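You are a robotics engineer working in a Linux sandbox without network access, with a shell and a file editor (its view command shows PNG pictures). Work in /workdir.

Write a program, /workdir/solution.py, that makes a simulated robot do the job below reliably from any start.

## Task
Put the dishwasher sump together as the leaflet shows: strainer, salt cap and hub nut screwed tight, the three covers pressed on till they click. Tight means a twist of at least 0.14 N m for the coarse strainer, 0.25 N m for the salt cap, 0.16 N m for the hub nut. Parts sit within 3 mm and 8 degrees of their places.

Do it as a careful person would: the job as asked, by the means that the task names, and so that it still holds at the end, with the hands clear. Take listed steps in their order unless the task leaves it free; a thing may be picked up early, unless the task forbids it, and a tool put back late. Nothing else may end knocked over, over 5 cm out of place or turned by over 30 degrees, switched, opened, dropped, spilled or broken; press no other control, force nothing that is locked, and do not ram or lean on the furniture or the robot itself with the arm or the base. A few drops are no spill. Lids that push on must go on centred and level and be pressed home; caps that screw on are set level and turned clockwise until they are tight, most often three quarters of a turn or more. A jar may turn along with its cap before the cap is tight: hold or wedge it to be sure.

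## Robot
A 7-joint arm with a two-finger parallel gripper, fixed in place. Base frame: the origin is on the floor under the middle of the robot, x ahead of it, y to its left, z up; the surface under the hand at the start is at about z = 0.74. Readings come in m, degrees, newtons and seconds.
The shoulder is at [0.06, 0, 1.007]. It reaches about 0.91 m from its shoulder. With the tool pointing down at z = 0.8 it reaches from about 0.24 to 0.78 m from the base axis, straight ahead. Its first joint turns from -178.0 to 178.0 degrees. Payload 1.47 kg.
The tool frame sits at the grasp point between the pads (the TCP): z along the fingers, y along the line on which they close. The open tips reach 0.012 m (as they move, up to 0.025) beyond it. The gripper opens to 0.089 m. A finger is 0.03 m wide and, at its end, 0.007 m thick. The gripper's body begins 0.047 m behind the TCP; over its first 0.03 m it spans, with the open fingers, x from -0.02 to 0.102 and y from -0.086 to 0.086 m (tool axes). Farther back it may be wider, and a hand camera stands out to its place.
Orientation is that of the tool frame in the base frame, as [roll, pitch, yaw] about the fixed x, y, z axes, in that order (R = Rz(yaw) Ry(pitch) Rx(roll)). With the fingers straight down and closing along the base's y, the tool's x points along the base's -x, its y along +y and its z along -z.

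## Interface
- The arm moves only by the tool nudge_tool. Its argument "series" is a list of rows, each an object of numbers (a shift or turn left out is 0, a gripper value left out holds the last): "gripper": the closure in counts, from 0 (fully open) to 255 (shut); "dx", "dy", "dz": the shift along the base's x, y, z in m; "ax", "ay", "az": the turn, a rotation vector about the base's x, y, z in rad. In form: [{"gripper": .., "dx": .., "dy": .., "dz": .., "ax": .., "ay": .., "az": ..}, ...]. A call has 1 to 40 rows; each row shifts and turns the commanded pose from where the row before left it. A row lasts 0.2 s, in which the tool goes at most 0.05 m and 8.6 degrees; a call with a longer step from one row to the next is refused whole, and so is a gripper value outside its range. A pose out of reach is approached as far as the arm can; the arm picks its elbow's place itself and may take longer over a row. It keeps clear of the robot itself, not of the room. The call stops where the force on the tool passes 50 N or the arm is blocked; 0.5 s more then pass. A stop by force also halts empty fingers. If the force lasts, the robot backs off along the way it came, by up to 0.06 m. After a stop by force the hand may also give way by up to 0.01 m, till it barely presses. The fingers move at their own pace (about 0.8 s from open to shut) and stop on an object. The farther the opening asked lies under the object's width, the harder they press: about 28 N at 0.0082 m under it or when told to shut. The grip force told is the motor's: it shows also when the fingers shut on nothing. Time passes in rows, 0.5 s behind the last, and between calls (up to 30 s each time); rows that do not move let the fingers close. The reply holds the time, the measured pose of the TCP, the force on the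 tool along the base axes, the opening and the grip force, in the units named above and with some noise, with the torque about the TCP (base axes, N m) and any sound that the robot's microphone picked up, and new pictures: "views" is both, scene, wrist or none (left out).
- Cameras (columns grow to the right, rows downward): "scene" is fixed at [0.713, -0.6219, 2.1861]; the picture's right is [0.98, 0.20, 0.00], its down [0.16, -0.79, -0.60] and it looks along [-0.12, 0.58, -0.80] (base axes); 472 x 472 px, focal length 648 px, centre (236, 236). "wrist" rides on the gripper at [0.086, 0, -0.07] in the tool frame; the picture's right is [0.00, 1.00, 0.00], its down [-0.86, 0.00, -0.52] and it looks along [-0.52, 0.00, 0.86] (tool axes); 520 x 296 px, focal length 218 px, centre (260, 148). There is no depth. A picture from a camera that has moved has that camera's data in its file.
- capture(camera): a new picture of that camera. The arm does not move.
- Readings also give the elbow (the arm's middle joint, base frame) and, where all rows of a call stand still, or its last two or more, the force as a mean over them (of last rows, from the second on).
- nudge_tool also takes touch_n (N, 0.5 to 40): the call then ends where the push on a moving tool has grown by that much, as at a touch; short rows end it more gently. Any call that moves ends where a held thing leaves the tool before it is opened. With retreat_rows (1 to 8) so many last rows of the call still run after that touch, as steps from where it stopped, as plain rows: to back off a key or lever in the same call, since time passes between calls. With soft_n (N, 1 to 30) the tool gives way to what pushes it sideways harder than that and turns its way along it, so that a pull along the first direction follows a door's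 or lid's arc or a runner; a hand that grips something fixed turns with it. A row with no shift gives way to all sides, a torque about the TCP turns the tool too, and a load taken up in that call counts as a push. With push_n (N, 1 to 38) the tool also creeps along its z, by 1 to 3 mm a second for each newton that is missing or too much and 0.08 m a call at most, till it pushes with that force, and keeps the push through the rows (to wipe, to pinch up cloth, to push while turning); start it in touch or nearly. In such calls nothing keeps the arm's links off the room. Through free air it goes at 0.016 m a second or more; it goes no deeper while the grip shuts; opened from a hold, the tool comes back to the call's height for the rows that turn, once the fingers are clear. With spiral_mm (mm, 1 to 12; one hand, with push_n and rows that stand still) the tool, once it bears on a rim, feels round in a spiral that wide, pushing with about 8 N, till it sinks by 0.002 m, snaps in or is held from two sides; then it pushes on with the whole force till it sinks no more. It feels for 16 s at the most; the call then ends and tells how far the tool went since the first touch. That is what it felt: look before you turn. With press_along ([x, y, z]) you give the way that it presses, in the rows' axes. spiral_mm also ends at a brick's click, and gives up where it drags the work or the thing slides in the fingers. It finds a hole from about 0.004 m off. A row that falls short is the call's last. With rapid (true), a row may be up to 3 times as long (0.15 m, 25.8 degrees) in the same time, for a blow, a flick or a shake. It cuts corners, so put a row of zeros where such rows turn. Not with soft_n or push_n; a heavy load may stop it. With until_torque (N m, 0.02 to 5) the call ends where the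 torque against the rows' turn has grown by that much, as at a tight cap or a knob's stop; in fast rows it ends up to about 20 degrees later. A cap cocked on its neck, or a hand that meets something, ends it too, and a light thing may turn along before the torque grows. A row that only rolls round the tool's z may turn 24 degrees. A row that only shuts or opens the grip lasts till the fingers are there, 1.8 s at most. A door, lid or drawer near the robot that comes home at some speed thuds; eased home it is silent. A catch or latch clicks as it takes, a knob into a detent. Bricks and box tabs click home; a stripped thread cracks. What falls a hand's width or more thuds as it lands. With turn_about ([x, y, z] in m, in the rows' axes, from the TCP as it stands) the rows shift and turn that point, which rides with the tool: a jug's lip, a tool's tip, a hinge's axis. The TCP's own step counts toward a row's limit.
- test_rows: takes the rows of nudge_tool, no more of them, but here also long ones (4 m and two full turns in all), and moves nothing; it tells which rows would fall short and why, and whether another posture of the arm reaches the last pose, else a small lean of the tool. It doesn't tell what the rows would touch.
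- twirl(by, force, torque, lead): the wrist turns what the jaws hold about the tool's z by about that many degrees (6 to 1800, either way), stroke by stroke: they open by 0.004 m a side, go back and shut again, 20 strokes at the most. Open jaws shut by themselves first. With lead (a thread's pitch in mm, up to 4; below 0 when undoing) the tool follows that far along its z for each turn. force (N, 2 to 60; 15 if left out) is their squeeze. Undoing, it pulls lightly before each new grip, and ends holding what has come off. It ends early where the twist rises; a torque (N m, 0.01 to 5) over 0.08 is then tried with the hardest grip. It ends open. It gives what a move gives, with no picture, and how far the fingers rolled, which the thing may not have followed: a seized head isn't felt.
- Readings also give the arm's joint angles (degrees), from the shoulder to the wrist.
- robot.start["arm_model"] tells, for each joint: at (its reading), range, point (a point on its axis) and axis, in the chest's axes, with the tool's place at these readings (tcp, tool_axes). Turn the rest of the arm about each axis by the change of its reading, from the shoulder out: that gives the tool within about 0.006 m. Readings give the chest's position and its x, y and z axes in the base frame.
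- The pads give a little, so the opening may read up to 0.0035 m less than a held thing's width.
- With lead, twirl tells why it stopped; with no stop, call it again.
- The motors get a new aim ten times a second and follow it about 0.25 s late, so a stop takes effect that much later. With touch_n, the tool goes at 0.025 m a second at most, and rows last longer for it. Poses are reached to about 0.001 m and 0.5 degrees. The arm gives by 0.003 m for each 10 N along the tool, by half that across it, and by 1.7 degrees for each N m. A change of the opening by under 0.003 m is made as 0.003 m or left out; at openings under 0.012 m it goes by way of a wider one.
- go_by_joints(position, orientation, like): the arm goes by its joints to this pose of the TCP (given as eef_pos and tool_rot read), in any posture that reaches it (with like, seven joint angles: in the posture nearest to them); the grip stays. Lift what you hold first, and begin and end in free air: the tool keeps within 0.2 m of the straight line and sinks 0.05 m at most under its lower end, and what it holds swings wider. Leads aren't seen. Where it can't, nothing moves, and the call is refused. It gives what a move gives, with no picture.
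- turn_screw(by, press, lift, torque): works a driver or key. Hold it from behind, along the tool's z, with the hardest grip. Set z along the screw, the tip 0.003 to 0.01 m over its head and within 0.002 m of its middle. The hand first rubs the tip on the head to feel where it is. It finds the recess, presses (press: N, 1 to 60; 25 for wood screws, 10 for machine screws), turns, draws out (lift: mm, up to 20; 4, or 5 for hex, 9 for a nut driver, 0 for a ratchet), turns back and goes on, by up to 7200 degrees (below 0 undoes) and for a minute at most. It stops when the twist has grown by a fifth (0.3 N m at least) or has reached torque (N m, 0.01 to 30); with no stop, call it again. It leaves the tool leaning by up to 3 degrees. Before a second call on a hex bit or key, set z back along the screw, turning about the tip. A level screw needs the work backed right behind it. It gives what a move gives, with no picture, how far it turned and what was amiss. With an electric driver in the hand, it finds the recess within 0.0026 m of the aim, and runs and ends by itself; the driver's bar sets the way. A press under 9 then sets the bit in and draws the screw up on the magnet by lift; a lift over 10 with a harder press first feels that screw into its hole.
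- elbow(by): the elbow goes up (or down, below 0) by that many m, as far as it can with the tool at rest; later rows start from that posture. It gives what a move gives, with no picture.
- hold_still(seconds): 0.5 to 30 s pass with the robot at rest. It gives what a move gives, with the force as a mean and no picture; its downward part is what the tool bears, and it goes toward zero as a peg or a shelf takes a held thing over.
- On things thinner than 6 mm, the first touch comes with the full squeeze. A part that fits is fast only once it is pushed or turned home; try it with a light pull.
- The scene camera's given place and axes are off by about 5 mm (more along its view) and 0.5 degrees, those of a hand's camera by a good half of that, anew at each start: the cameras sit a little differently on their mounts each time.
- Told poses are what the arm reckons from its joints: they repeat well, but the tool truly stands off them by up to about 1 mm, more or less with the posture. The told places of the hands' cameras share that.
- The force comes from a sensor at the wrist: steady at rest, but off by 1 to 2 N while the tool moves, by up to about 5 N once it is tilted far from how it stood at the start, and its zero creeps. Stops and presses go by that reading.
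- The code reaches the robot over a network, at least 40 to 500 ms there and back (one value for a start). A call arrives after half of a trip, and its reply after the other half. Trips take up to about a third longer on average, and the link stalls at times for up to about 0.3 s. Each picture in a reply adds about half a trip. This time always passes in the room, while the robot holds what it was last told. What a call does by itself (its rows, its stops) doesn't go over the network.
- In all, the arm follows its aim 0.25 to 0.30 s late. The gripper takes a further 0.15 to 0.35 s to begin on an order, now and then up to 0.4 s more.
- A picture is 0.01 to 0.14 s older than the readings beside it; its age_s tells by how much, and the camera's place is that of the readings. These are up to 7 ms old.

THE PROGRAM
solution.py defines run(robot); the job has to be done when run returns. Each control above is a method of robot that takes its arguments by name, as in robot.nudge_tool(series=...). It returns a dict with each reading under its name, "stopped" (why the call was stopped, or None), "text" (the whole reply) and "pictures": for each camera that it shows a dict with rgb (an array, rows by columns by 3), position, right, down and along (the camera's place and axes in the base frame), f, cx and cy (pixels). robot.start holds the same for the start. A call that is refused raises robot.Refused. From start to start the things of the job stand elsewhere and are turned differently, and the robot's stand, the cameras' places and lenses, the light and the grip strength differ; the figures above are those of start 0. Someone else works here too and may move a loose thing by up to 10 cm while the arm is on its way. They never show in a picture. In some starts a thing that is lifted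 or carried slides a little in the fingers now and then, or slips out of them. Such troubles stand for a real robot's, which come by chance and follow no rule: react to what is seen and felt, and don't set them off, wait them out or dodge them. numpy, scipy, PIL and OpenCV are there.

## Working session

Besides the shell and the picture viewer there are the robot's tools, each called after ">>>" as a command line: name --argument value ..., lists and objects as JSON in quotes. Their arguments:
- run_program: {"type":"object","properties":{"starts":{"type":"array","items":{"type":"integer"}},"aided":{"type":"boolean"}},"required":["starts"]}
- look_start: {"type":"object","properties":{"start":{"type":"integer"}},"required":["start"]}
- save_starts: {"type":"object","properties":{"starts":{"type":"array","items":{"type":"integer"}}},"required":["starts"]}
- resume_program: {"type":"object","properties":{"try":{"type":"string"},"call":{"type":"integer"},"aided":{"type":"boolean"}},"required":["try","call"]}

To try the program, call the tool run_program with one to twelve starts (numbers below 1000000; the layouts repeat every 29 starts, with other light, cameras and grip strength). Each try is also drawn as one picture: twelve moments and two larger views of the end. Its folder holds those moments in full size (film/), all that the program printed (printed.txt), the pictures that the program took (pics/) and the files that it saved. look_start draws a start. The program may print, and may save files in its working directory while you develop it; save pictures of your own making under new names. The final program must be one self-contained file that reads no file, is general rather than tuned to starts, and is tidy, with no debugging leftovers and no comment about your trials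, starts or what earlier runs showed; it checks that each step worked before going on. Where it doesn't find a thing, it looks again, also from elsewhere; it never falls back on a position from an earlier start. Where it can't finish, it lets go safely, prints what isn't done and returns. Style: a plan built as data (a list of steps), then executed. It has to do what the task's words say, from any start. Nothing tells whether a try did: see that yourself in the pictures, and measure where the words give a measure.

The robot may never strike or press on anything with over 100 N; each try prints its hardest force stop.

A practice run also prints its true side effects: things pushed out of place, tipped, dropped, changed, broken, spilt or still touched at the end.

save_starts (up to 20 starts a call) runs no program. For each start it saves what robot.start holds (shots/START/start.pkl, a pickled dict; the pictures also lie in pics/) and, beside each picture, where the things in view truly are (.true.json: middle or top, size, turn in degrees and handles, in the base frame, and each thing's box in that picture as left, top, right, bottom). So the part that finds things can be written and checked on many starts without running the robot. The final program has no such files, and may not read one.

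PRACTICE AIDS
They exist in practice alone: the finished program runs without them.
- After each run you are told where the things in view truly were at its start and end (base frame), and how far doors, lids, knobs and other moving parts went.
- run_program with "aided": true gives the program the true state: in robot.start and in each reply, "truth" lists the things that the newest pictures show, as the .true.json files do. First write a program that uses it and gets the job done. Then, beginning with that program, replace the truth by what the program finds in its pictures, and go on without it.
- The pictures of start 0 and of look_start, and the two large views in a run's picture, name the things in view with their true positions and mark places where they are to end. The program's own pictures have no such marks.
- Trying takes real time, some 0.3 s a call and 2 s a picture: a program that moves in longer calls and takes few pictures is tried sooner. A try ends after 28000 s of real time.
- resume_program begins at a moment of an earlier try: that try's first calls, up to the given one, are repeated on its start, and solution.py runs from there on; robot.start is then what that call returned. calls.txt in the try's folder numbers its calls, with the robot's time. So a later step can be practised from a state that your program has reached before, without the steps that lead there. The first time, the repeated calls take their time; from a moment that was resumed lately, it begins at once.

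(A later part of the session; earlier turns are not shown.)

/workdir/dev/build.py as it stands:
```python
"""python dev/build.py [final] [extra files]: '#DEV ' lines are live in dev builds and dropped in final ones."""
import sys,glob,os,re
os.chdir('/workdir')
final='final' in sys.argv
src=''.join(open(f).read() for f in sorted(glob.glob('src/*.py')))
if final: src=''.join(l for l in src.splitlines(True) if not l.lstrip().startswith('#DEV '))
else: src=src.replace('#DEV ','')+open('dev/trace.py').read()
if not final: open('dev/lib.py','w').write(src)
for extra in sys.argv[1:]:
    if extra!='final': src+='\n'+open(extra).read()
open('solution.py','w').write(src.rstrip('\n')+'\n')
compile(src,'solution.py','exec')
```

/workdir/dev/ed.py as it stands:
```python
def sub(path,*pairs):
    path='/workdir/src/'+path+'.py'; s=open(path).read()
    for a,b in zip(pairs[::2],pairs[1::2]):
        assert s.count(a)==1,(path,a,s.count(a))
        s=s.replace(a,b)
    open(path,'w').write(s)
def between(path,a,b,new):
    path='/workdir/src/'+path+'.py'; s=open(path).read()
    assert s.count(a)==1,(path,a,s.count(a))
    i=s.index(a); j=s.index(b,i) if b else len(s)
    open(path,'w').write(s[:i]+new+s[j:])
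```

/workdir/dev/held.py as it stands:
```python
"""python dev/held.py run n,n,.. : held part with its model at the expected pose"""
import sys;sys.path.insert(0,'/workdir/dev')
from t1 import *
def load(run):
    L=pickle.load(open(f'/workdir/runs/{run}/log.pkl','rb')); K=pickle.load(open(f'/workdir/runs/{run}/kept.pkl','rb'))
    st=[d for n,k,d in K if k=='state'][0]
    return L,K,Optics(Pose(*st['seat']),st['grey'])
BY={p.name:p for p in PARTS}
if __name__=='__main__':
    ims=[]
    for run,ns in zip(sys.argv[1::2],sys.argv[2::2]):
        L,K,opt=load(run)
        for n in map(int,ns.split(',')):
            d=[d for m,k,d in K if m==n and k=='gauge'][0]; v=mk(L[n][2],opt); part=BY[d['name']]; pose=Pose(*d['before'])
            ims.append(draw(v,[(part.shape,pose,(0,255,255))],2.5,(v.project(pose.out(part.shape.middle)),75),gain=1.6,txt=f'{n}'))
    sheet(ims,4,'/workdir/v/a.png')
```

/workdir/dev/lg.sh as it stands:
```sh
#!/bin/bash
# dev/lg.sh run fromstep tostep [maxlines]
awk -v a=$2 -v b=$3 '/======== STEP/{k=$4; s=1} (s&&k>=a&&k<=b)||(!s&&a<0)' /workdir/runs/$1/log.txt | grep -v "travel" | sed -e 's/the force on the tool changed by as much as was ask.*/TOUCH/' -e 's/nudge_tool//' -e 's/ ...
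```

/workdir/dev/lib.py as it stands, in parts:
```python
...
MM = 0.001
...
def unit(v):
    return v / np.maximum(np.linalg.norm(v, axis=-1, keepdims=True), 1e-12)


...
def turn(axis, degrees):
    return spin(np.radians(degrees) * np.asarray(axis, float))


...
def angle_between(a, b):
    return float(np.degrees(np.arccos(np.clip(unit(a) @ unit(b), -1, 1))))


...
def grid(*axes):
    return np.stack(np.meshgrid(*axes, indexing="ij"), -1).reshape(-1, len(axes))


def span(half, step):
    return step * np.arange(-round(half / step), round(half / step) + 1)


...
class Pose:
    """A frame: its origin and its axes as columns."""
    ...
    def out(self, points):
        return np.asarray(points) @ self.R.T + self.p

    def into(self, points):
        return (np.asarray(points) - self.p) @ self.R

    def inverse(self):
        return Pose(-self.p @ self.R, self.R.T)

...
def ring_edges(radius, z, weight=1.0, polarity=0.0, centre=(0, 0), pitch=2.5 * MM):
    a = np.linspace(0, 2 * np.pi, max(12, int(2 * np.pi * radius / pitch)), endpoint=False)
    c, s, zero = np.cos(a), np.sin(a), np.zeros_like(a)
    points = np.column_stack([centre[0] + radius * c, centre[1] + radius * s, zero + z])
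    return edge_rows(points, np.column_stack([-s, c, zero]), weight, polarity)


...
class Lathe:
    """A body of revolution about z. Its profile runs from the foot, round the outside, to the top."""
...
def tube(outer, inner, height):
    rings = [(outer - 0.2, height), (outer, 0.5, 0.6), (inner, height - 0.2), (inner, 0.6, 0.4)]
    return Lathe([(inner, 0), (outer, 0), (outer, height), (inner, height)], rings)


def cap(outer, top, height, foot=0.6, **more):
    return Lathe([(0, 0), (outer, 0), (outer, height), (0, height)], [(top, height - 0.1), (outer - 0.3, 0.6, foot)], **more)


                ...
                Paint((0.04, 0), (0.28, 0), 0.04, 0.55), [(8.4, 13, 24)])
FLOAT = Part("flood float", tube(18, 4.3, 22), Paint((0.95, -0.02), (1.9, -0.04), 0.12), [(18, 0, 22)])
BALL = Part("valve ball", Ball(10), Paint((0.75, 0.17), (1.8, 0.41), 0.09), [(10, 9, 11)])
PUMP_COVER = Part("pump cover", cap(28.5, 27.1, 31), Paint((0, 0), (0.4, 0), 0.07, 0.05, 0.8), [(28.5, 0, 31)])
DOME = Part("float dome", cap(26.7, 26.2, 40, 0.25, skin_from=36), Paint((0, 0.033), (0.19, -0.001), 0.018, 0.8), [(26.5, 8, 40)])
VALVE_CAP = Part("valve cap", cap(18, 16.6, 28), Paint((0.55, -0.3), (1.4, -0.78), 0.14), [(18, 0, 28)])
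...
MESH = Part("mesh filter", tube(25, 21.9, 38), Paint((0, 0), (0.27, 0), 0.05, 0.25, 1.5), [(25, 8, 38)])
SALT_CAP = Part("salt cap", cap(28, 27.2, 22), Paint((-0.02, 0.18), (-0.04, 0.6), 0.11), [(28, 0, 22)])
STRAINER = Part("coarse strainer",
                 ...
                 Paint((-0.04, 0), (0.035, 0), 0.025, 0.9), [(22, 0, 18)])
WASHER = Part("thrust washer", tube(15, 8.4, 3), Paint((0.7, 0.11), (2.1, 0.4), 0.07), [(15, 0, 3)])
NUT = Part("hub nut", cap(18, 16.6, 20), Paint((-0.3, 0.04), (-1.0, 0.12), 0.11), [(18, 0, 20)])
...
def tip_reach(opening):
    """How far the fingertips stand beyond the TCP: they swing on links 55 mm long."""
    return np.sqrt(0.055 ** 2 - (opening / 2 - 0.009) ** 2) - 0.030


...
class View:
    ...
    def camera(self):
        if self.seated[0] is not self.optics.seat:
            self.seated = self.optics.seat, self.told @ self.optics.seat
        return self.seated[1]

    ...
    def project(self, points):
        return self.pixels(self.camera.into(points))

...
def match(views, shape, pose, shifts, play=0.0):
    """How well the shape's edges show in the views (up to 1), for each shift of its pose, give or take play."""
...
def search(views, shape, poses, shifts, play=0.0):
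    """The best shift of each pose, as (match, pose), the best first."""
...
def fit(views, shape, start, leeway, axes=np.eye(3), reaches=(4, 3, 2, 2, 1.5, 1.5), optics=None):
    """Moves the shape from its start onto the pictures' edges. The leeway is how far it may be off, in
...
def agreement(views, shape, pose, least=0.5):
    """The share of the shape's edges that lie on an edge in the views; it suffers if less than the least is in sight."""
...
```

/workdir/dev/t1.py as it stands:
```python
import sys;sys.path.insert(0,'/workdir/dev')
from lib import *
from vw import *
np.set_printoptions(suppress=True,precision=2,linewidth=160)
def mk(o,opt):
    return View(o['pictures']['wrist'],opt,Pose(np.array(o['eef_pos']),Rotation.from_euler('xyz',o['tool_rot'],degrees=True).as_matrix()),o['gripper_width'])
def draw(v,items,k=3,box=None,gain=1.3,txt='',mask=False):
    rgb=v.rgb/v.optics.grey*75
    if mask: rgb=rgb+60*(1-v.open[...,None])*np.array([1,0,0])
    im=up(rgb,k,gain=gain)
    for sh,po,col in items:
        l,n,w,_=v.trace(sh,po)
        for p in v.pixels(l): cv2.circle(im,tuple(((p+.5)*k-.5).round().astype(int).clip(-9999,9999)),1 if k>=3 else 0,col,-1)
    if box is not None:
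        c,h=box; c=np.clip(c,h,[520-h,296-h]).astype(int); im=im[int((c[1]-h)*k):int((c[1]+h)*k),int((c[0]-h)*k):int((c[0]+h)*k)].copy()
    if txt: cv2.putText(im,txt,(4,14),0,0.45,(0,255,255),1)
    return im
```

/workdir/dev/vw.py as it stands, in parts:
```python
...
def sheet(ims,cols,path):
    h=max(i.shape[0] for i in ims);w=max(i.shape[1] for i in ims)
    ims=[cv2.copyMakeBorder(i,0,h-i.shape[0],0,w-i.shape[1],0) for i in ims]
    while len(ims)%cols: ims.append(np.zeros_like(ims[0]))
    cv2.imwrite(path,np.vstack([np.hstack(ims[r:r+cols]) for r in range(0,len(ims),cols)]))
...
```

```bash
cd /workdir && dev/lg.sh 034_start47 -1 20 50; cat dev/rings.py dev/gauges.py
```

```text
[0] ======== STEP 6 salt cap seal clock 311.60
[0] plan salt cap seal pitch 45.00 [0. -11.2 45.6] 0.00 0.69 24.00
[3] close look salt cap seal 0.69 [-1.1 0.7 0.1] 0.00 0.00
[13] board 1.22 1.37 [-0.4 0.8 -0.] 0.63
[13] seen salt cap seal 0.73 [629.3 100.8 759.8] 9.05
[13] plan salt cap seal pitch 45.00 [0. -11.2 45.6] 0.00 0.85 24.00
[15] close look salt cap seal 0.47 [-1.1 0.9 1.3] 0.00 9.05
[25] board 0.76 1.35 [0. 4.6 -0.] 1.23
[25] seen salt cap seal 0.76 [628.4 109.4 759.7] 11.05
[25] plan salt cap seal pitch 45.00 [0. -11.2 45.6] 0.00 1.68 24.00
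[27] close look salt cap seal 0.58 [-0.2 -0.1 1.4] 11.03 11.05
[37] board 1.32 1.32 [0.1 0.2 -0.] 0.07
[37] seen salt cap seal 0.79 [627.7 118.7 760.6] 18.00
[37] plan salt cap seal pitch 18.00 [0. -22.3 29.1] 0 1.43 23.50
[39] close look salt cap seal 0.71 [0.1 -0.5 0.] 18.00 18.00
[41] {'touch_n': 4} -> [631.8 96.3 789.2] F [-2.85, -0.31, 5.46] Tz -0.02 w 23.60 0.10 [] row 11: TOUCH
[43] gripped [-0.8 0. -0.4] 10.00 9.50 27.90 [-0.4 0. 0.5]
[43] gauge salt cap seal 0.41 [-0.1 -0.1 -0.6] [1.9 -0.9 0.] 
[44] lifted True [0.2 -0. -0.4]
[47] gauge salt cap seal 0.33 [-0.2 -0. -0.1] [2.7 -1.7 0.] 0.42 [-5.5 -0. 3.5] [0.6 -33.7 2.1] 
[47] sump now 0.59 [-2.1 1.1 0.] 0.19
[49] slipped on 14.77 [-0.2 0.3 0.1] 10.00
[55] {'touch_n': 4} -> [582.8 231.5 818.2] F [-1.86, -0.76, 3.42] Tz -0.02 w 36.00 0.10 [] row 18: TOUCH
[55] on the rim 15.81 [-1.9 -0.8 3.4]
[57] {'touch_n': 4} -> [582.9 231.8 805.4] F [-1.0, 0.0, 0.8] Tz -0.01 w 45.20 0.10 [] row 9: TOUCH
[58] smoothed 0.08 True
[60] sump now 0.67 [0.9 -0.9 0.] -0.19
[60] ON SEAT salt cap seal 0.63 0.63 [0.6 0.5 -0.] 1.02
[60] ======== STEP 7 mesh filter clock 454.20
[60] wall 83.12 cpu 2.99 pics 19
"""python dev/rings.py runs: refine ring radii/heights from the close look and first in-hand picture of standing parts"""
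import sys;sys.path.insert(0,'/workdir/dev')
from held import *
class One:
    def __init__(s,shape,rows): s.shape,s.rows=shape,rows
    def edges(s,eye): return s.rows[s.shape.in_sight(s.rows[:,:3],eye)]
inst={}
for run in sys.argv[1:]:
    L,K,opt=load(run)
    for n,k,d in K:
        if k!='gauge' or L[n][1].get('series',[{}])[0].get('gripper')!=255: continue
        t=[t for t in L[n][2]['truth'] if t['name']==d['name']]
        if not t or t[0]['tilt']>1: continue
        pose=Pose(*d['before']); floor=t[0]['foot_top_z'][0]
        if floor>0.77: continue
        vs=[mk(L[m][2],opt) for m in range(n-3,n+1) if 'wrist' in L[m][2].get('pictures',{})]
        inst.setdefault(d['name'],[]).append((vs,Pose(np.array([*pose.p[:2],floor]),swing(pose.axis,Z)@pose.R),t[0]['size']))
for name,I in inst.items():
    sh=BY[name].shape
    if not len(sh.rings) or name=='spray arm': continue
    rz=np.unique(np.round(np.column_stack([np.hypot(*sh.rings[:,:2].T),sh.rings[:,2]])*1e4),axis=0)/1e4; rz0=rz.copy(); m=len(rz)
    P=[p for _,p,_ in I]
    for reach in (4,3,3,2,2,2):
        A=[];b=[];W=[];idx=[]
        for i,(vs,_,_) in enumerate(I):
            for v in vs:
                for j,(r,z) in enumerate(rz):
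                    one=One(sh,ring_edges(r,z)); rows=one.edges(P[i].into(v.camera.p))
                    if not len(rows): continue
                    loc=v.camera.into(P[i].out(rows[:,:3])); keep_=v.look_up(v.open,v.pixels(loc))>0
                    off,w,J=edge_equations(v,one,P[i],P[i].p,reach)
                    if not len(off): continue
                    rad=unit(rows[keep_,:3]*[1,1,0])@P[i].R.T
                    a=np.zeros((len(off),2*m+2*len(I))); a[:,2*j]=(J[:,:3]*rad).sum(1); a[:,2*j+1]=J[:,2]; a[:,2*m+2*i:2*m+2*i+2]=J[:,:2]
                    A.append(a);b.append(off);W.append(w);idx.append(np.full(len(off),j))
        A,b,W,idx=map(np.concatenate,(A,b,W,idx)); x=np.zeros(A.shape[1]); st=np.r_[np.tile([1/1e-3**2,1/0.1e-3**2],m),np.full(2*len(I),1/1e-3**2)]
        s0=np.r_[(rz-rz0).ravel(),np.zeros(2*len(I))]
        for _ in range(4):
            w=W/(1+((b-A@x)/(0.3*reach))**2); x=np.linalg.solve((A.T*w)@A+np.diag(st),(A.T*w)@b-st*s0)
        rz=rz+x[:2*m].reshape(-1,2); P=[p.shifted([*x[2*m+2*i:2*m+2*i+2],0]) for i,p in enumerate(P)]
    print(name,len(I),I[0][2],' '.join(f'({a[0]*1e3:.1f},{a[1]*1e3:.1f})->({c[0]*1e3:.1f},{c[1]*1e3:.1f}) q{np.mean(W[idx==j]*(abs(b[idx==j])<.7)) if (idx==j).any() else 0:.2f}' for j,(a,c) in enumerate(zip(rz0,rz))))
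"""carried gauges: merit and true error of the kept and the other pose"""
import sys;sys.path.insert(0,'/workdir/dev')
from held import *
import re
rows=[]
for run in sys.argv[1:]:
    try: L,K,opt=load(run)
    except Exception: continue
    for n,k,d in K:
        if k!='gauge' or np.allclose(d['after'][0],d['other'][0]): continue
        part=BY[d['name']]; t=next((t for t in L[n][2].get('truth',[]) if t['name']==d['name']),None)
        if not t or L[n][2]['gripper_width']<.004: continue
        v=mk(L[n][2],opt); P=[Pose(*d[a]) for a in ('after','other')]
        e=[(q.out(part.shape.middle)-t['centre'])*1000 for q in P]; a=[agreement([v],part.shape,q) for q in P]
        rows.append((a[1]-a[0],run[1:],n,d['name'][-8:],*a,*[x for q in e for x in (np.hypot(*q[:2]),q[2])],P[0].tilt,P[1].tilt,t['tilt']))
rows.sort(reverse=True); print(len(rows))
for r in rows[:34]: print('%.2f %s %d %s a %.2f %.2f | kept xy %.1f z %.1f | other xy %.1f z %.1f | tilt %.0f %.0f true %s'%r)
print('rest with kept xy>2:'); [print('%.2f %s %d %s a %.2f %.2f | kept xy %.1f z %.1f | other xy %.1f z %.1f | tilt %.0f %.0f true %s'%r) for r in rows[34:] if r[6]>2.5]
```

```bash
cd /workdir && python dev/build.py dev/rec.py && cat dev/held.py | head -30; R=$(ls runs | grep -E '^(02[5-9]|03[0-2])_' ); time python dev/rings.py $R 2>&1 | cut -c1-260
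```

```text
"""python dev/held.py run n,n,.. : held part with its model at the expected pose"""
import sys;sys.path.insert(0,'/workdir/dev')
from t1 import *
def load(run):
    L=pickle.load(open(f'/workdir/runs/{run}/log.pkl','rb')); K=pickle.load(open(f'/workdir/runs/{run}/kept.pkl','rb'))
    st=[d for n,k,d in K if k=='state'][0]
    return L,K,Optics(Pose(*st['seat']),st['grey'])
BY={p.name:p for p in PARTS}
if __name__=='__main__':
    ims=[]
    for run,ns in zip(sys.argv[1::2],sys.argv[2::2]):
        L,K,opt=load(run)
        for n in map(int,ns.split(',')):
            d=[d for m,k,d in K if m==n and k=='gauge'][0]; v=mk(L[n][2],opt); part=BY[d['name']]; pose=Pose(*d['before'])
            ims.append(draw(v,[(part.shape,pose,(0,255,255))],2.5,(v.project(pose.out(part.shape.middle)),75),gain=1.6,txt=f'{n}'))
    sheet(ims,4,'/workdir/v/a.png')
Traceback (most recent call last):
  File "/workdir/dev/rings.py", line 9, in <module>
    L,K,opt=load(run)
            ~~~~^^^^^
  File "/workdir/dev/held.py", line 6, in load
    st=[d for n,k,d in K if k=='state'][0]
       ~~~~~~~~~~~~~~~~~~~~~~~~~~~~~~~~^^^
IndexError: list index out of range
real	0m0.343s
user	0m0.476s
sys	0m0.033s
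```

```bash
cd /workdir && R=$(for r in $(ls runs | grep -E '^(02[5-9]|03[0-2])_' ); do grep -q "STEP 0 " runs/$r/log.txt 2>/dev/null && echo $r; done); echo $R > /tmp/R; echo $R | wc -w; time python dev/rings.py $R 2>&1 | cut -c1-260
```

```text
18
flood float 13 [0.036, 0.036, 0.022] (4.3,0.6)->(4.3,0.6) q0.00 (4.3,21.8)->(4.4,21.5) q0.61 (17.8,22.0)->(17.6,22.3) q0.75 (18.0,0.5)->(17.6,0.5) q0.68
pump cover 18 [0.057, 0.057, 0.031] (27.1,30.9)->(27.2,30.9) q0.80 (28.2,0.6)->(28.3,0.5) q0.78
float dome 15 [0.053, 0.053, 0.04] (26.2,39.9)->(26.2,40.0) q0.65 (26.4,0.6)->(25.7,0.6) q0.36
valve cap 17 [0.036, 0.036, 0.028] (16.6,27.9)->(16.7,27.9) q0.79 (17.7,0.6)->(17.7,0.6) q0.77
pump impeller 16 [0.04, 0.04, 0.024] (4.9,23.6)->(5.1,23.7) q0.66 (8.4,24.0)->(8.6,23.8) q0.76 (19.5,0.5)->(19.0,0.5) q0.65 (19.9,2.7)->(20.1,2.7) q0.55
mesh filter 8 [0.05, 0.05, 0.038] (21.9,0.6)->(21.2,0.7) q0.77 (21.9,37.8)->(22.3,37.9) q0.69 (24.8,38.0)->(24.6,37.8) q0.70 (25.0,0.5)->(25.1,0.5) q0.63
salt cap 10 [0.056, 0.056, 0.022] (27.2,21.9)->(26.8,21.8) q0.73 (27.7,0.6)->(28.0,0.6) q0.75
coarse strainer 6 [0.05, 0.05, 0.056] (14.4,55.8)->(14.1,55.9) q0.75 (16.0,0.0)->(16.0,0.0) q0.00 (16.7,42.0)->(15.9,42.0) q0.55 (20.4,0.3)->(19.8,0.3) q0.75 (24.8,41.7)->(24.5,41.6) q0.60 (24.9,38.0)->(24.9,38.0) q0.55
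bearing ring 6 [0.038, 0.038, 0.005] (9.0,0.6)->(8.5,0.7) q0.52 (9.0,4.8)->(9.2,4.9) q0.70 (18.8,5.0)->(18.6,4.9) q0.89 (19.0,0.5)->(19.1,0.4) q0.75
thrust washer 2 [0.03, 0.03, 0.003] (8.4,0.6)->(9.0,0.6) q0.54 (8.4,2.8)->(9.2,2.8) q0.69 (14.8,3.0)->(14.5,3.0) q0.87 (15.0,0.5)->(13.5,0.5) q0.25
hub nut 2 [0.036, 0.036, 0.02] (16.6,19.9)->(16.9,19.9) q0.73 (17.7,0.6)->(17.9,0.6) q0.72
real	0m4.796s
user	0m4.449s
sys	0m1.630s
```

```bash
cd /workdir && python dev/gauges.py $(cat /tmp/R) | cut -c1-150 | head -44
```

```text
169
0.60 27_start36 81 mp cover a 0.28 0.88 | kept xy 0.6 z 4.4 | other xy 0.8 z 0.1 | tilt 0 0 true 0
0.45 27_start41 48 od float a 0.12 0.57 | kept xy 0.7 z -4.8 | other xy 1.9 z -2.1 | tilt 0 0 true 0
0.39 27_start46 101 oat dome a 0.29 0.68 | kept xy 2.1 z 7.2 | other xy 2.4 z -5.2 | tilt 0 1 true 0
0.39 32_start46 100 oat dome a 0.31 0.70 | kept xy 1.3 z 5.9 | other xy 2.4 z -5.4 | tilt 0 0 true 1
0.34 32_start51 102 oat dome a 0.43 0.78 | kept xy 1.0 z 4.9 | other xy 1.4 z -4.3 | tilt 0 0 true 0
0.30 32_start37 124 oat dome a 0.43 0.74 | kept xy 0.9 z 0.0 | other xy 2.1 z -4.9 | tilt 0 0 true 0
0.30 32_start41 323 ing ring a 0.43 0.73 | kept xy 1.6 z -2.8 | other xy 2.0 z 1.5 | tilt 0 9 true 8
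0.27 27_start51 101 oat dome a 0.45 0.72 | kept xy 0.8 z -0.6 | other xy 2.1 z -5.7 | tilt 0 0 true 0
0.24 27_start47 100 oat dome a 0.52 0.76 | kept xy 1.9 z -1.0 | other xy 3.9 z -5.4 | tilt 0 2 true 1
0.23 27_start62 97 oat dome a 0.53 0.76 | kept xy 0.4 z 0.1 | other xy 4.6 z -5.3 | tilt 0 0 true 0
0.22 27_start47 50 od float a 0.47 0.69 | kept xy 0.8 z 1.0 | other xy 2.8 z -1.6 | tilt 1 1 true 1
0.20 32_start41 274 strainer a 0.54 0.74 | kept xy 2.4 z 1.9 | other xy 0.8 z 0.7 | tilt 1 3 true 4
0.19 32_start47 50 od float a 0.54 0.74 | kept xy 1.4 z 0.5 | other xy 2.9 z -1.3 | tilt 0 1 true 1
0.17 32_start41 282 strainer a 0.55 0.72 | kept xy 2.2 z 2.1 | other xy 0.6 z 0.9 | tilt 0 2 true 2
0.17 32_start53 206 salt cap a 0.67 0.84 | kept xy 1.6 z 0.3 | other xy 1.5 z -1.0 | tilt 1 1 true 1
0.17 32_start37 70 od float a 0.58 0.75 | kept xy 1.4 z 0.1 | other xy 4.0 z -1.7 | tilt 1 3 true 1
0.16 32_start36 250 strainer a 0.60 0.77 | kept xy 2.0 z 1.7 | other xy 1.0 z 0.1 | tilt 1 0 true 1
0.15 32_start47 100 oat dome a 0.64 0.79 | kept xy 1.0 z -0.3 | other xy 2.9 z -4.4 | tilt 0 1 true 1
0.15 32_start36 41 impeller a 0.59 0.74 | kept xy 0.5 z -1.3 | other xy 3.8 z -5.5 | tilt 0 2 true 0
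0.15 27_start53 34 impeller a 0.63 0.78 | kept xy 0.4 z -0.4 | other xy 4.9 z -5.4 | tilt 1 1 true 0
0.15 27_start36 34 impeller a 0.57 0.71 | kept xy 0.9 z -1.8 | other xy 3.6 z -4.7 | tilt 0 0 true 0
0.14 32_start53 191 h filter a 0.57 0.71 | kept xy 1.4 z -0.3 | other xy 1.4 z -2.7 | tilt 1 4 true 0
0.14 27_start51 34 impeller a 0.65 0.79 | kept xy 0.4 z -0.5 | other xy 3.9 z -5.6 | tilt 0 1 true 0
0.14 32_start41 63 lve ball a 0.49 0.63 | kept xy 0.8 z -0.5 | other xy 9.8 z -18.2 | tilt 0 5 true 2
0.13 32_start37 34 impeller a 0.62 0.75 | kept xy 0.1 z -0.7 | other xy 3.8 z 3.8 | tilt 0 1 true 0
0.13 32_start36 86 mp cover a 0.76 0.90 | kept xy 0.8 z -0.3 | other xy 1.0 z 0.5 | tilt 0 0 true 0
0.13 27_start37 34 impeller a 0.59 0.72 | kept xy 0.7 z -0.7 | other xy 3.8 z 4.3 | tilt 0 1 true 0
0.12 32_start41 48 od float a 0.56 0.69 | kept xy 1.1 z 0.9 | other xy 6.1 z 4.2 | tilt 0 35 true 0
0.12 27_start63 34 impeller a 0.62 0.75 | kept xy 1.0 z 0.0 | other xy 5.8 z -5.4 | tilt 0 0 true 1
0.12 32_start46 50 od float a 0.59 0.71 | kept xy 1.1 z -0.4 | other xy 1.9 z -2.1 | tilt 1 2 true 1
0.12 27_start62 34 impeller a 0.66 0.78 | kept xy 1.3 z 0.5 | other xy 6.3 z -4.7 | tilt 0 1 true 0
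0.11 32_start36 132 alve cap a 0.60 0.71 | kept xy 1.5 z -0.8 | other xy 1.3 z 0.2 | tilt 0 0 true 0
0.11 27_start41 34 impeller a 0.63 0.74 | kept xy 1.0 z 0.1 | other xy 5.8 z -6.0 | tilt 0 0 true 0
0.11 27_start46 50 od float a 0.60 0.71 | kept xy 1.2 z -0.8 | other xy 2.0 z -2.4 | tilt 1 2 true 1
rest with kept xy>2:
0.10 32_start46 282 pray arm a 0.59 0.68 | kept xy 3.7 z -0.8 | other xy 4.5 z -8.6 | tilt 1 4 true 1
0.04 32_start47 34 impeller a 0.63 0.67 | kept xy 2.6 z -1.0 | other xy 2.9 z -2.3 | tilt 0 4 true 0
0.03 32_start30 34 impeller a 0.58 0.61 | kept xy 2.5 z -0.0 | other xy 4.7 z -5.0 | tilt 0 11 true 1
0.02 32_start30 233 strainer a 0.73 0.75 | kept xy 3.0 z -0.7 | other xy 3.3 z -1.3 | tilt 1 1 true 0
0.01 27_start46 104 oat dome a 0.73 0.74 | kept xy 2.6 z -5.7 | other xy 2.3 z -5.5 | tilt 0 0 true 1
0.00 27_start51 104 oat dome a 0.75 0.75 | kept xy 2.8 z -5.0 | other xy 2.7 z -4.9 | tilt 0 0 true 0
```

```bash
cd /workdir && cat > /tmp/g1.py <<'EOF'
import sys;sys.path.insert(0,'/workdir/dev')
from held import *
ims=[]
for run,n in (('032_start37',124),('027_start62',97),('027_start53',34),('032_start37',70)):
    L,K,opt=load(run); d=[d for m,k,d in K if m==n and k=='gauge'][0]; v=mk(L[n][2],opt); part=BY[d['name']]
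    a,b=Pose(*d['after']),Pose(*d['other']); c=(v.project(a.out(part.shape.middle)),70)
    ims+=[draw(v,[],3,c,gain=1.5,txt=f'{n}'),draw(v,[(part.shape,a,(0,255,255)),(part.shape,b,(255,0,0))],3,c,gain=1.5)]
sheet(ims,4,'/workdir/v/a.png')
EOF
python /tmp/g1.py
```

```text
(no output)
```

View /workdir/v/a.png

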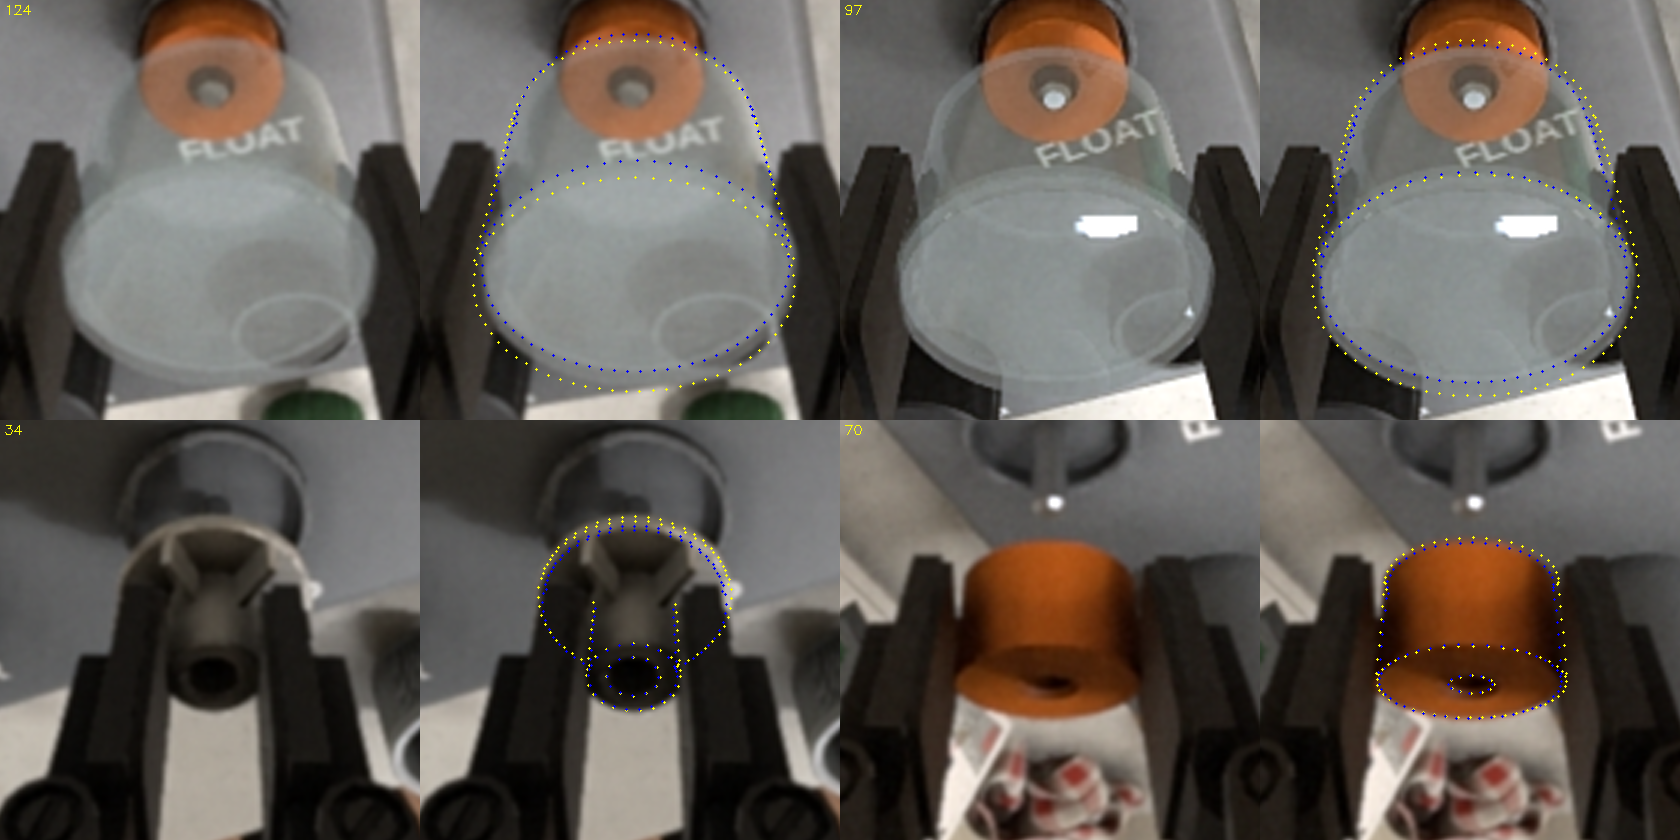

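```bash
cd /workdir && cat > dev/gauge2.py <<'EOF'
import sys;sys.path.insert(0,'/workdir/dev')
from held import *
import lib
G=[]
for run in open('/tmp/R').read().split():
    L,K,opt=load(run)
    for n,k,d in K:
        if k!='gauge' or np.allclose(d['after'][0],d['other'][0]): continue
        part=BY[d['name']]; t=next((t for t in L[n][2].get('truth',[]) if t['name']==d['name']),None)
        if not t or L[n][2]['gripper_width']<.004: continue
        v=mk(L[n][2],opt); load_=Pose(*d['before']); shape=part.shape; tool=v.tool; w=L[n][2]['gripper_width']
        if shape.hub is not shape:
            load_=search([v],shape,[load_@Pose(np.zeros(3),turn(Z,yaw)) for yaw in span(36,1.5)],np.zeros((1,3)),0.5*MM)[0][1]
        leeway=(0.5,0.3,1,3,3,0) if part.soft else (0.3,0.3,1,0,1,3)
        kept=fit([v],shape,load_,leeway,tool.R,reaches=(5,4,3,2,1.5,1.5))
        pads=tool@Pose(Z*(tip_reach(w)-0.008))
        turned=[pads@Pose(np.zeros(3),turn(Y,p))@pads.inverse()@load_ for p in span(30,5)]
        C=[kept]
        for half,lx in ((0,0.5),(0.012,3)):
            rough=search([v],shape,turned,grid(span(half,MM),[0],span(0.012,MM)+0.004)@tool.R.T,0.5*MM)
            C+=[fit([v],shape,way,(lx,0.3,3,0,5,5),tool.R) for _,way in rough[:3]]
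        m=shape.middle
        tr=tool.R.T@(np.array(t['centre'])-load_.out(m))*1000
        G.append(dict(id=f"{run[1:3]}_{run[9:]} {n} {d['name'][-7:]}",tr=tr,tilt=t['tilt'],c=[(agreement([v],shape,q),tool.R.T@(q.out(m)-load_.out(m))*1000,angle_between(q.axis,load_.axis),(q.out(m)-t['centre'])*1000,q.tilt) for q in C]))
pickle.dump(G,open('/tmp/G.pkl','wb'))
EOF
time python dev/gauge2.py; cat > /tmp/g3.py <<'EOF'
import pickle,numpy as np
np.set_printoptions(precision=1,suppress=True)
G=pickle.load(open('/tmp/G.pkl','rb'))
print('true moves:'); 
for g in G:
    if np.linalg.norm(g['tr'])>3: print(' ',g['id'],g['tr'],g['tilt'],' | '.join(f"{c[0]:.2f} {c[1]} {c[2]:.0f}" for c in (g['c'][0],max(g['c'][1:4],key=lambda c:c[0]))))
for kx in (0.02,0.04,0.07,0.1):
  for kp in (0.003,0.008):
    for m in (0.03,0.08,0.15):
        E=[]
        for g in G:
            s=[c[0]-(i>0)*m-kx*abs(c[1][0])-kp*c[2] for i,c in enumerate(g['c'])]; c=g['c'][int(np.argmax(s))]
            E.append((np.hypot(*c[3][:2]),abs(c[3][2]),abs(c[4]-g['tilt'])*('ball' not in g['id']),np.argmax(s)>0))
        E=np.array(E); print(kx,kp,m,'mean',E.mean(0).round(2).tolist(),'xy>2',(E[:,0]>2).sum(),'z>2.5',(E[:,1]>2.5).sum(),'tilt>4',(E[:,2]>4).sum())
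EOF
python /tmp/g3.py
```

```text
true moves:
  27_36 81 p cover [ 0.5 -0.4  4.8] 0 0.28 [ 0.1 -0.   0.5] 0 | 0.85 [ 0.7 -0.2  5.2] 0
  27_36 212 ap seal [-0.5  1.4 -3.9] 5 0.48 [-0.5  0.3 -0.8] 7 | 0.51 [-0.3  0.1 -3.2] 1
  27_41 48 d float [-0.7  0.1 -4.7] 0 0.12 [ 0.  -0.1  0.1] 0 | 0.57 [-0.1 -0.2 -4.8] 2
  27_46 101 at dome [ 1.6 -1.2  6.8] 0 0.29 [-0.   0.2 -0.4] 0 | 0.69 [-0.   0.3 11.9] 2
  27_46 104 at dome [ 2.2 -1.4 -5.5] 1 0.73 [0.1 0.1 0.2] 0 | 0.75 [0.2 0.1 0.2] 0
  27_51 48 d float [ 0.7 -0.5 -2.9] 1 0.65 [-0.1  0.3 -1.3] 0 | 0.73 [-0.4  0.3 -0.9] 3
  27_51 104 at dome [ 2.8 -0.5 -5.2] 0 0.75 [ 0.   0.1 -0.2] 0 | 0.76 [ 0.   0.1 -0.2] 0
  27_53 166 ap seal [ 1.1  1.1 -8.7] 17 0.39 [0.2 0.1 0.5] 6 | 0.41 [-3.1  0.  -0.2] 17
  32_36 132 lve cap [ 0.9 -0.9 -2.8] 0 0.60 [-0.   0.2 -2. ] 0 | 0.60 [ 0.2  0.2 -2.3] 0
  32_36 176 ap seal [-0.4 -0.1 -4.5] 12 0.42 [ 0.2 -0.1 -0.1] 5 | 0.43 [ 0.3  0.1 -1.9] 1
  32_37 127 at dome [ 1.1 -1.6 -4.2] 0 0.73 [-0.   0.  -0.2] 0 | 0.73 [ 0.   0.  -0.3] 0
  32_41 274 trainer [-1.3  0.4  5.2] 4 0.54 [ 0.2 -0.3  2.5] 2 | 0.74 [-2.3  0.   4.7] 4
  32_41 282 trainer [-1.5  0.   3. ] 2 0.55 [-0.2 -0.5  0.3] 0 | 0.71 [-2.3 -0.1  2.3] 2
  32_46 100 at dome [ 0.6 -1.   5.7] 1 0.31 [-0.1  0.1 -0.3] 0 | 0.62 [-0.3  0.2  9.9] 0
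  32_46 103 at dome [ 1.6 -0.8 -5.7] 2 0.74 [0.1 0.1 0. ] 0 | 0.75 [ 0.2  0.1 -0.1] 0
  32_46 282 ray arm [-1.8 -1.1 -2.4] 1 0.59 [ 0.2 -0.3  0.7] 1 | 0.61 [ 0.1 -0.4  1.1] 1
  32_51 102 at dome [1.  0.1 5.2] 0 0.43 [-0.   0.   0.4] 0 | 0.76 [-0.1  0.2  9.3] 0
  32_51 105 at dome [ 1.   0.1 -4.7] 0 0.71 [ 0.   0.2 -0.1] 0 | 0.70 [-0.1  0.2 -0. ] 0
0.02 0.003 0.03 mean [1.32, 1.16, 1.97, 0.4] xy>2 25 z>2.5 22 tilt>4 9
0.02 0.003 0.08 mean [1.25, 1.08, 1.74, 0.18] xy>2 20 z>2.5 19 tilt>4 6
0.02 0.003 0.15 mean [1.24, 1.0, 1.63, 0.08] xy>2 21 z>2.5 15 tilt>4 3
0.02 0.008 0.03 mean [1.32, 1.18, 1.9, 0.36] xy>2 24 z>2.5 23 tilt>4 7
0.02 0.008 0.08 mean [1.26, 1.04, 1.66, 0.17] xy>2 21 z>2.5 18 tilt>4 4
0.02 0.008 0.15 mean [1.22, 0.98, 1.65, 0.07] xy>2 20 z>2.5 14 tilt>4 3
0.04 0.003 0.03 mean [1.25, 1.12, 1.94, 0.32] xy>2 21 z>2.5 21 tilt>4 9
0.04 0.003 0.08 mean [1.21, 1.03, 1.74, 0.14] xy>2 18 z>2.5 18 tilt>4 6
0.04 0.003 0.15 mean [1.21, 0.97, 1.65, 0.05] xy>2 19 z>2.5 14 tilt>4 3
0.04 0.008 0.03 mean [1.25, 1.08, 1.91, 0.3] xy>2 21 z>2.5 19 tilt>4 8
0.04 0.008 0.08 mean [1.21, 0.99, 1.68, 0.12] xy>2 19 z>2.5 15 tilt>4 4
0.04 0.008 0.15 mean [1.21, 0.97, 1.65, 0.05] xy>2 19 z>2.5 14 tilt>4 3
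0.07 0.003 0.03 mean [1.19, 1.06, 1.99, 0.27] xy>2 16 z>2.5 18 tilt>4 10
0.07 0.003 0.08 mean [1.19, 0.99, 1.73, 0.09] xy>2 16 z>2.5 17 tilt>4 5
0.07 0.003 0.15 mean [1.17, 0.9, 1.65, 0.04] xy>2 15 z>2.5 12 tilt>4 3
0.07 0.008 0.03 mean [1.19, 1.03, 1.88, 0.24] xy>2 16 z>2.5 17 tilt>4 6
0.07 0.008 0.08 mean [1.18, 0.95, 1.69, 0.08] xy>2 16 z>2.5 14 tilt>4 4
0.07 0.008 0.15 mean [1.17, 0.9, 1.65, 0.04] xy>2 15 z>2.5 12 tilt>4 3
0.1 0.003 0.03 mean [1.18, 1.03, 2.01, 0.23] xy>2 17 z>2.5 16 tilt>4 10
0.1 0.003 0.08 mean [1.17, 0.94, 1.67, 0.06] xy>2 15 z>2.5 14 tilt>4 4
0.1 0.003 0.15 mean [1.17, 0.9, 1.65, 0.04] xy>2 15 z>2.5 12 tilt>4 3
0.1 0.008 0.03 mean [1.18, 1.0, 1.86, 0.18] xy>2 17 z>2.5 15 tilt>4 6
0.1 0.008 0.08 mean [1.17, 0.92, 1.69, 0.07] xy>2 15 z>2.5 13 tilt>4 4
0.1 0.008 0.15 mean [1.17, 0.9, 1.65, 0.04] xy>2 15 z>2.5 12 tilt>4 3
real	0m13.568s
user	0m13.512s
sys	0m0.220s
```

```bash
cd /workdir && cat > /tmp/g4.py <<'EOF'
import sys;sys.path.insert(0,'/workdir/dev')
from held import *
class One:
    def __init__(s,rows): s.rows=rows
    def edges(s,eye): return s.rows
V=[]
for run in open('/tmp/R').read().split():
    L,K,opt=load(run)
    g=[(n,d) for n,k,d in K if k=='gauge' and d['name']=='float dome'][:2]
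    if len(g)<2: continue
    for n,d in g:
        t=next((t for t in L[n][2]['truth'] if t['name']=='float dome'),None)
        p=Pose(*d['before'])
        if t and abs(p.out(DOME.shape.middle)[2]-t['centre'][2])<0.0012 and p.tilt<2: V.append((mk(L[n][2],opt),p))
print(len(V))
for zs,half in ((np.arange(42,33,-1.),False),(np.arange(4,-3,-1.),True)):
    rs=np.arange(22.5,28,0.5); print('     ',' '.join(f'{r:4.1f}' for r in rs))
    for z in zs:
        row=[]
        for r in rs:
            s=[]
            for v,p in V:
                rows=ring_edges(r*MM,z*MM)
                if half: rows=rows[rows[:,:2]@unit(p.into(v.camera.p)[:2])>0.3*r*MM]
                s.append(match([v],One(rows),p,np.zeros((1,3)))[0])
            row.append(np.mean(s))
        print(f'{z:5.1f}',' '.join(f'{x:4.2f}' for x in row))
EOF
python /tmp/g4.py
```

```text
28
      22.5 23.0 23.5 24.0 24.5 25.0 25.5 26.0 26.5 27.0 27.5
 42.0 0.34 0.34 0.34 0.32 0.29 0.24 0.20 0.14 0.13 0.13 0.15
 41.0 0.30 0.31 0.35 0.38 0.40 0.38 0.36 0.29 0.27 0.25 0.20
 40.0 0.33 0.35 0.36 0.37 0.36 0.39 0.43 0.44 0.41 0.39 0.31
 39.0 0.29 0.34 0.38 0.38 0.39 0.40 0.41 0.42 0.44 0.44 0.40
 38.0 0.20 0.26 0.29 0.35 0.42 0.45 0.46 0.44 0.42 0.36 0.32
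 37.0 0.15 0.18 0.24 0.30 0.34 0.38 0.41 0.43 0.41 0.34 0.27
 36.0 0.17 0.19 0.23 0.25 0.27 0.30 0.29 0.28 0.30 0.29 0.28
 35.0 0.19 0.20 0.21 0.23 0.23 0.20 0.17 0.15 0.17 0.17 0.19
 34.0 0.21 0.21 0.22 0.22 0.17 0.13 0.12 0.09 0.09 0.10 0.10
      22.5 23.0 23.5 24.0 24.5 25.0 25.5 26.0 26.5 27.0 27.5
  4.0 0.21 0.26 0.32 0.38 0.42 0.41 0.43 0.45 0.49 0.49 0.44
  3.0 0.24 0.30 0.38 0.43 0.42 0.44 0.46 0.49 0.52 0.48 0.38
  2.0 0.27 0.36 0.43 0.43 0.42 0.46 0.49 0.52 0.50 0.42 0.32
  1.0 0.33 0.41 0.43 0.43 0.45 0.50 0.52 0.51 0.45 0.37 0.26
  0.0 0.39 0.43 0.43 0.45 0.50 0.54 0.52 0.47 0.40 0.30 0.20
 -1.0 0.41 0.43 0.45 0.49 0.53 0.53 0.48 0.41 0.34 0.26 0.16
 -2.0 0.42 0.45 0.49 0.52 0.54 0.50 0.42 0.35 0.30 0.21 0.15
```

```bash
cd /workdir && cat > /tmp/e2.py <<'EOF'
import sys;sys.path.insert(0,'/workdir/dev')
from ed import *
sub('c_parts','cap(26.7, 26.2, 40, 0.25, skin_from=36)','Lathe([(0, 0), (26.4, 0), (26.4, 40), (0, 40)], [(25.9, 38.7), (25.5, 0.6, 0.4)], skin_from=36)',
 'def cap(outer, top, height, foot=0.6, **more):','def cap(outer, top, height):','(outer - 0.3, 0.6, foot)], **more)','(outer - 0.2, 0.6, 0.6)])',
 'cap(28, 27.2, 22)','cap(28, 26.8, 22)','tube(15, 8.4, 3)','tube(14.8, 9, 3)','tube(18, 4.3, 22)','tube(17.8, 4.3, 22)')
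EOF
python /tmp/e2.py; python dev/build.py dev/rec.py; python dev/gauge2.py; python /tmp/g3.py | grep -E "dome|^0.07|^0.04"
```

```text
  27_46 101 at dome [ 1.6 -1.2  6.8] 0 0.20 [-0.1  0.  -1. ] 0 | 0.62 [ 0.3  0.3 10. ] 0
  27_46 104 at dome [ 2.2 -1.4 -5.5] 1 0.58 [ 0.1 -0.2 -0.9] 1 | 0.61 [ 0.6 -0.  -1.3] 1
  27_51 104 at dome [ 2.8 -0.5 -5.2] 0 0.66 [-0.   0.1 -1.5] 1 | 0.69 [-0.   0.2 -1.6] 1
  32_37 127 at dome [ 1.1 -1.6 -4.2] 0 0.58 [-0.   0.1 -0.3] 1 | 0.72 [ 0.5  0.  -1.9] 0
  32_46 100 at dome [ 0.6 -1.   5.7] 1 0.33 [-0.  -0.1 -0. ] 0 | 0.67 [-0.   0.1  8.5] 0
  32_46 103 at dome [ 1.6 -0.8 -5.7] 2 0.60 [ 0.1 -0.  -1.2] 1 | 0.65 [ 0.5  0.1 -1.6] 0
  32_51 102 at dome [1.  0.1 5.2] 0 0.39 [ 0.  -0.  -0.7] 0 | 0.74 [0.5 0.2 7.6] 0
  32_51 105 at dome [ 1.   0.1 -4.7] 0 0.66 [ 0.   0.2 -1.3] 0 | 0.71 [ 1.3  0.2 -3.1] 4
0.04 0.003 0.03 mean [1.14, 0.83, 1.99, 0.34] xy>2 15 z>2.5 13 tilt>4 10
0.04 0.003 0.08 mean [1.15, 0.89, 1.81, 0.14] xy>2 14 z>2.5 14 tilt>4 7
0.04 0.003 0.15 mean [1.18, 0.88, 1.73, 0.07] xy>2 19 z>2.5 12 tilt>4 4
0.04 0.008 0.03 mean [1.15, 0.82, 1.95, 0.33] xy>2 15 z>2.5 12 tilt>4 9
0.04 0.008 0.08 mean [1.15, 0.84, 1.74, 0.12] xy>2 15 z>2.5 10 tilt>4 5
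0.04 0.008 0.15 mean [1.18, 0.87, 1.66, 0.06] xy>2 18 z>2.5 11 tilt>4 3
0.07 0.003 0.03 mean [1.16, 0.89, 1.98, 0.27] xy>2 15 z>2.5 12 tilt>4 10
0.07 0.003 0.08 mean [1.18, 0.9, 1.78, 0.11] xy>2 18 z>2.5 13 tilt>4 6
0.07 0.003 0.15 mean [1.18, 0.87, 1.66, 0.05] xy>2 18 z>2.5 11 tilt>4 3
0.07 0.008 0.03 mean [1.16, 0.86, 1.9, 0.25] xy>2 15 z>2.5 12 tilt>4 7
0.07 0.008 0.08 mean [1.18, 0.87, 1.75, 0.11] xy>2 18 z>2.5 10 tilt>4 5
0.07 0.008 0.15 mean [1.17, 0.87, 1.64, 0.05] xy>2 17 z>2.5 11 tilt>4 3
```

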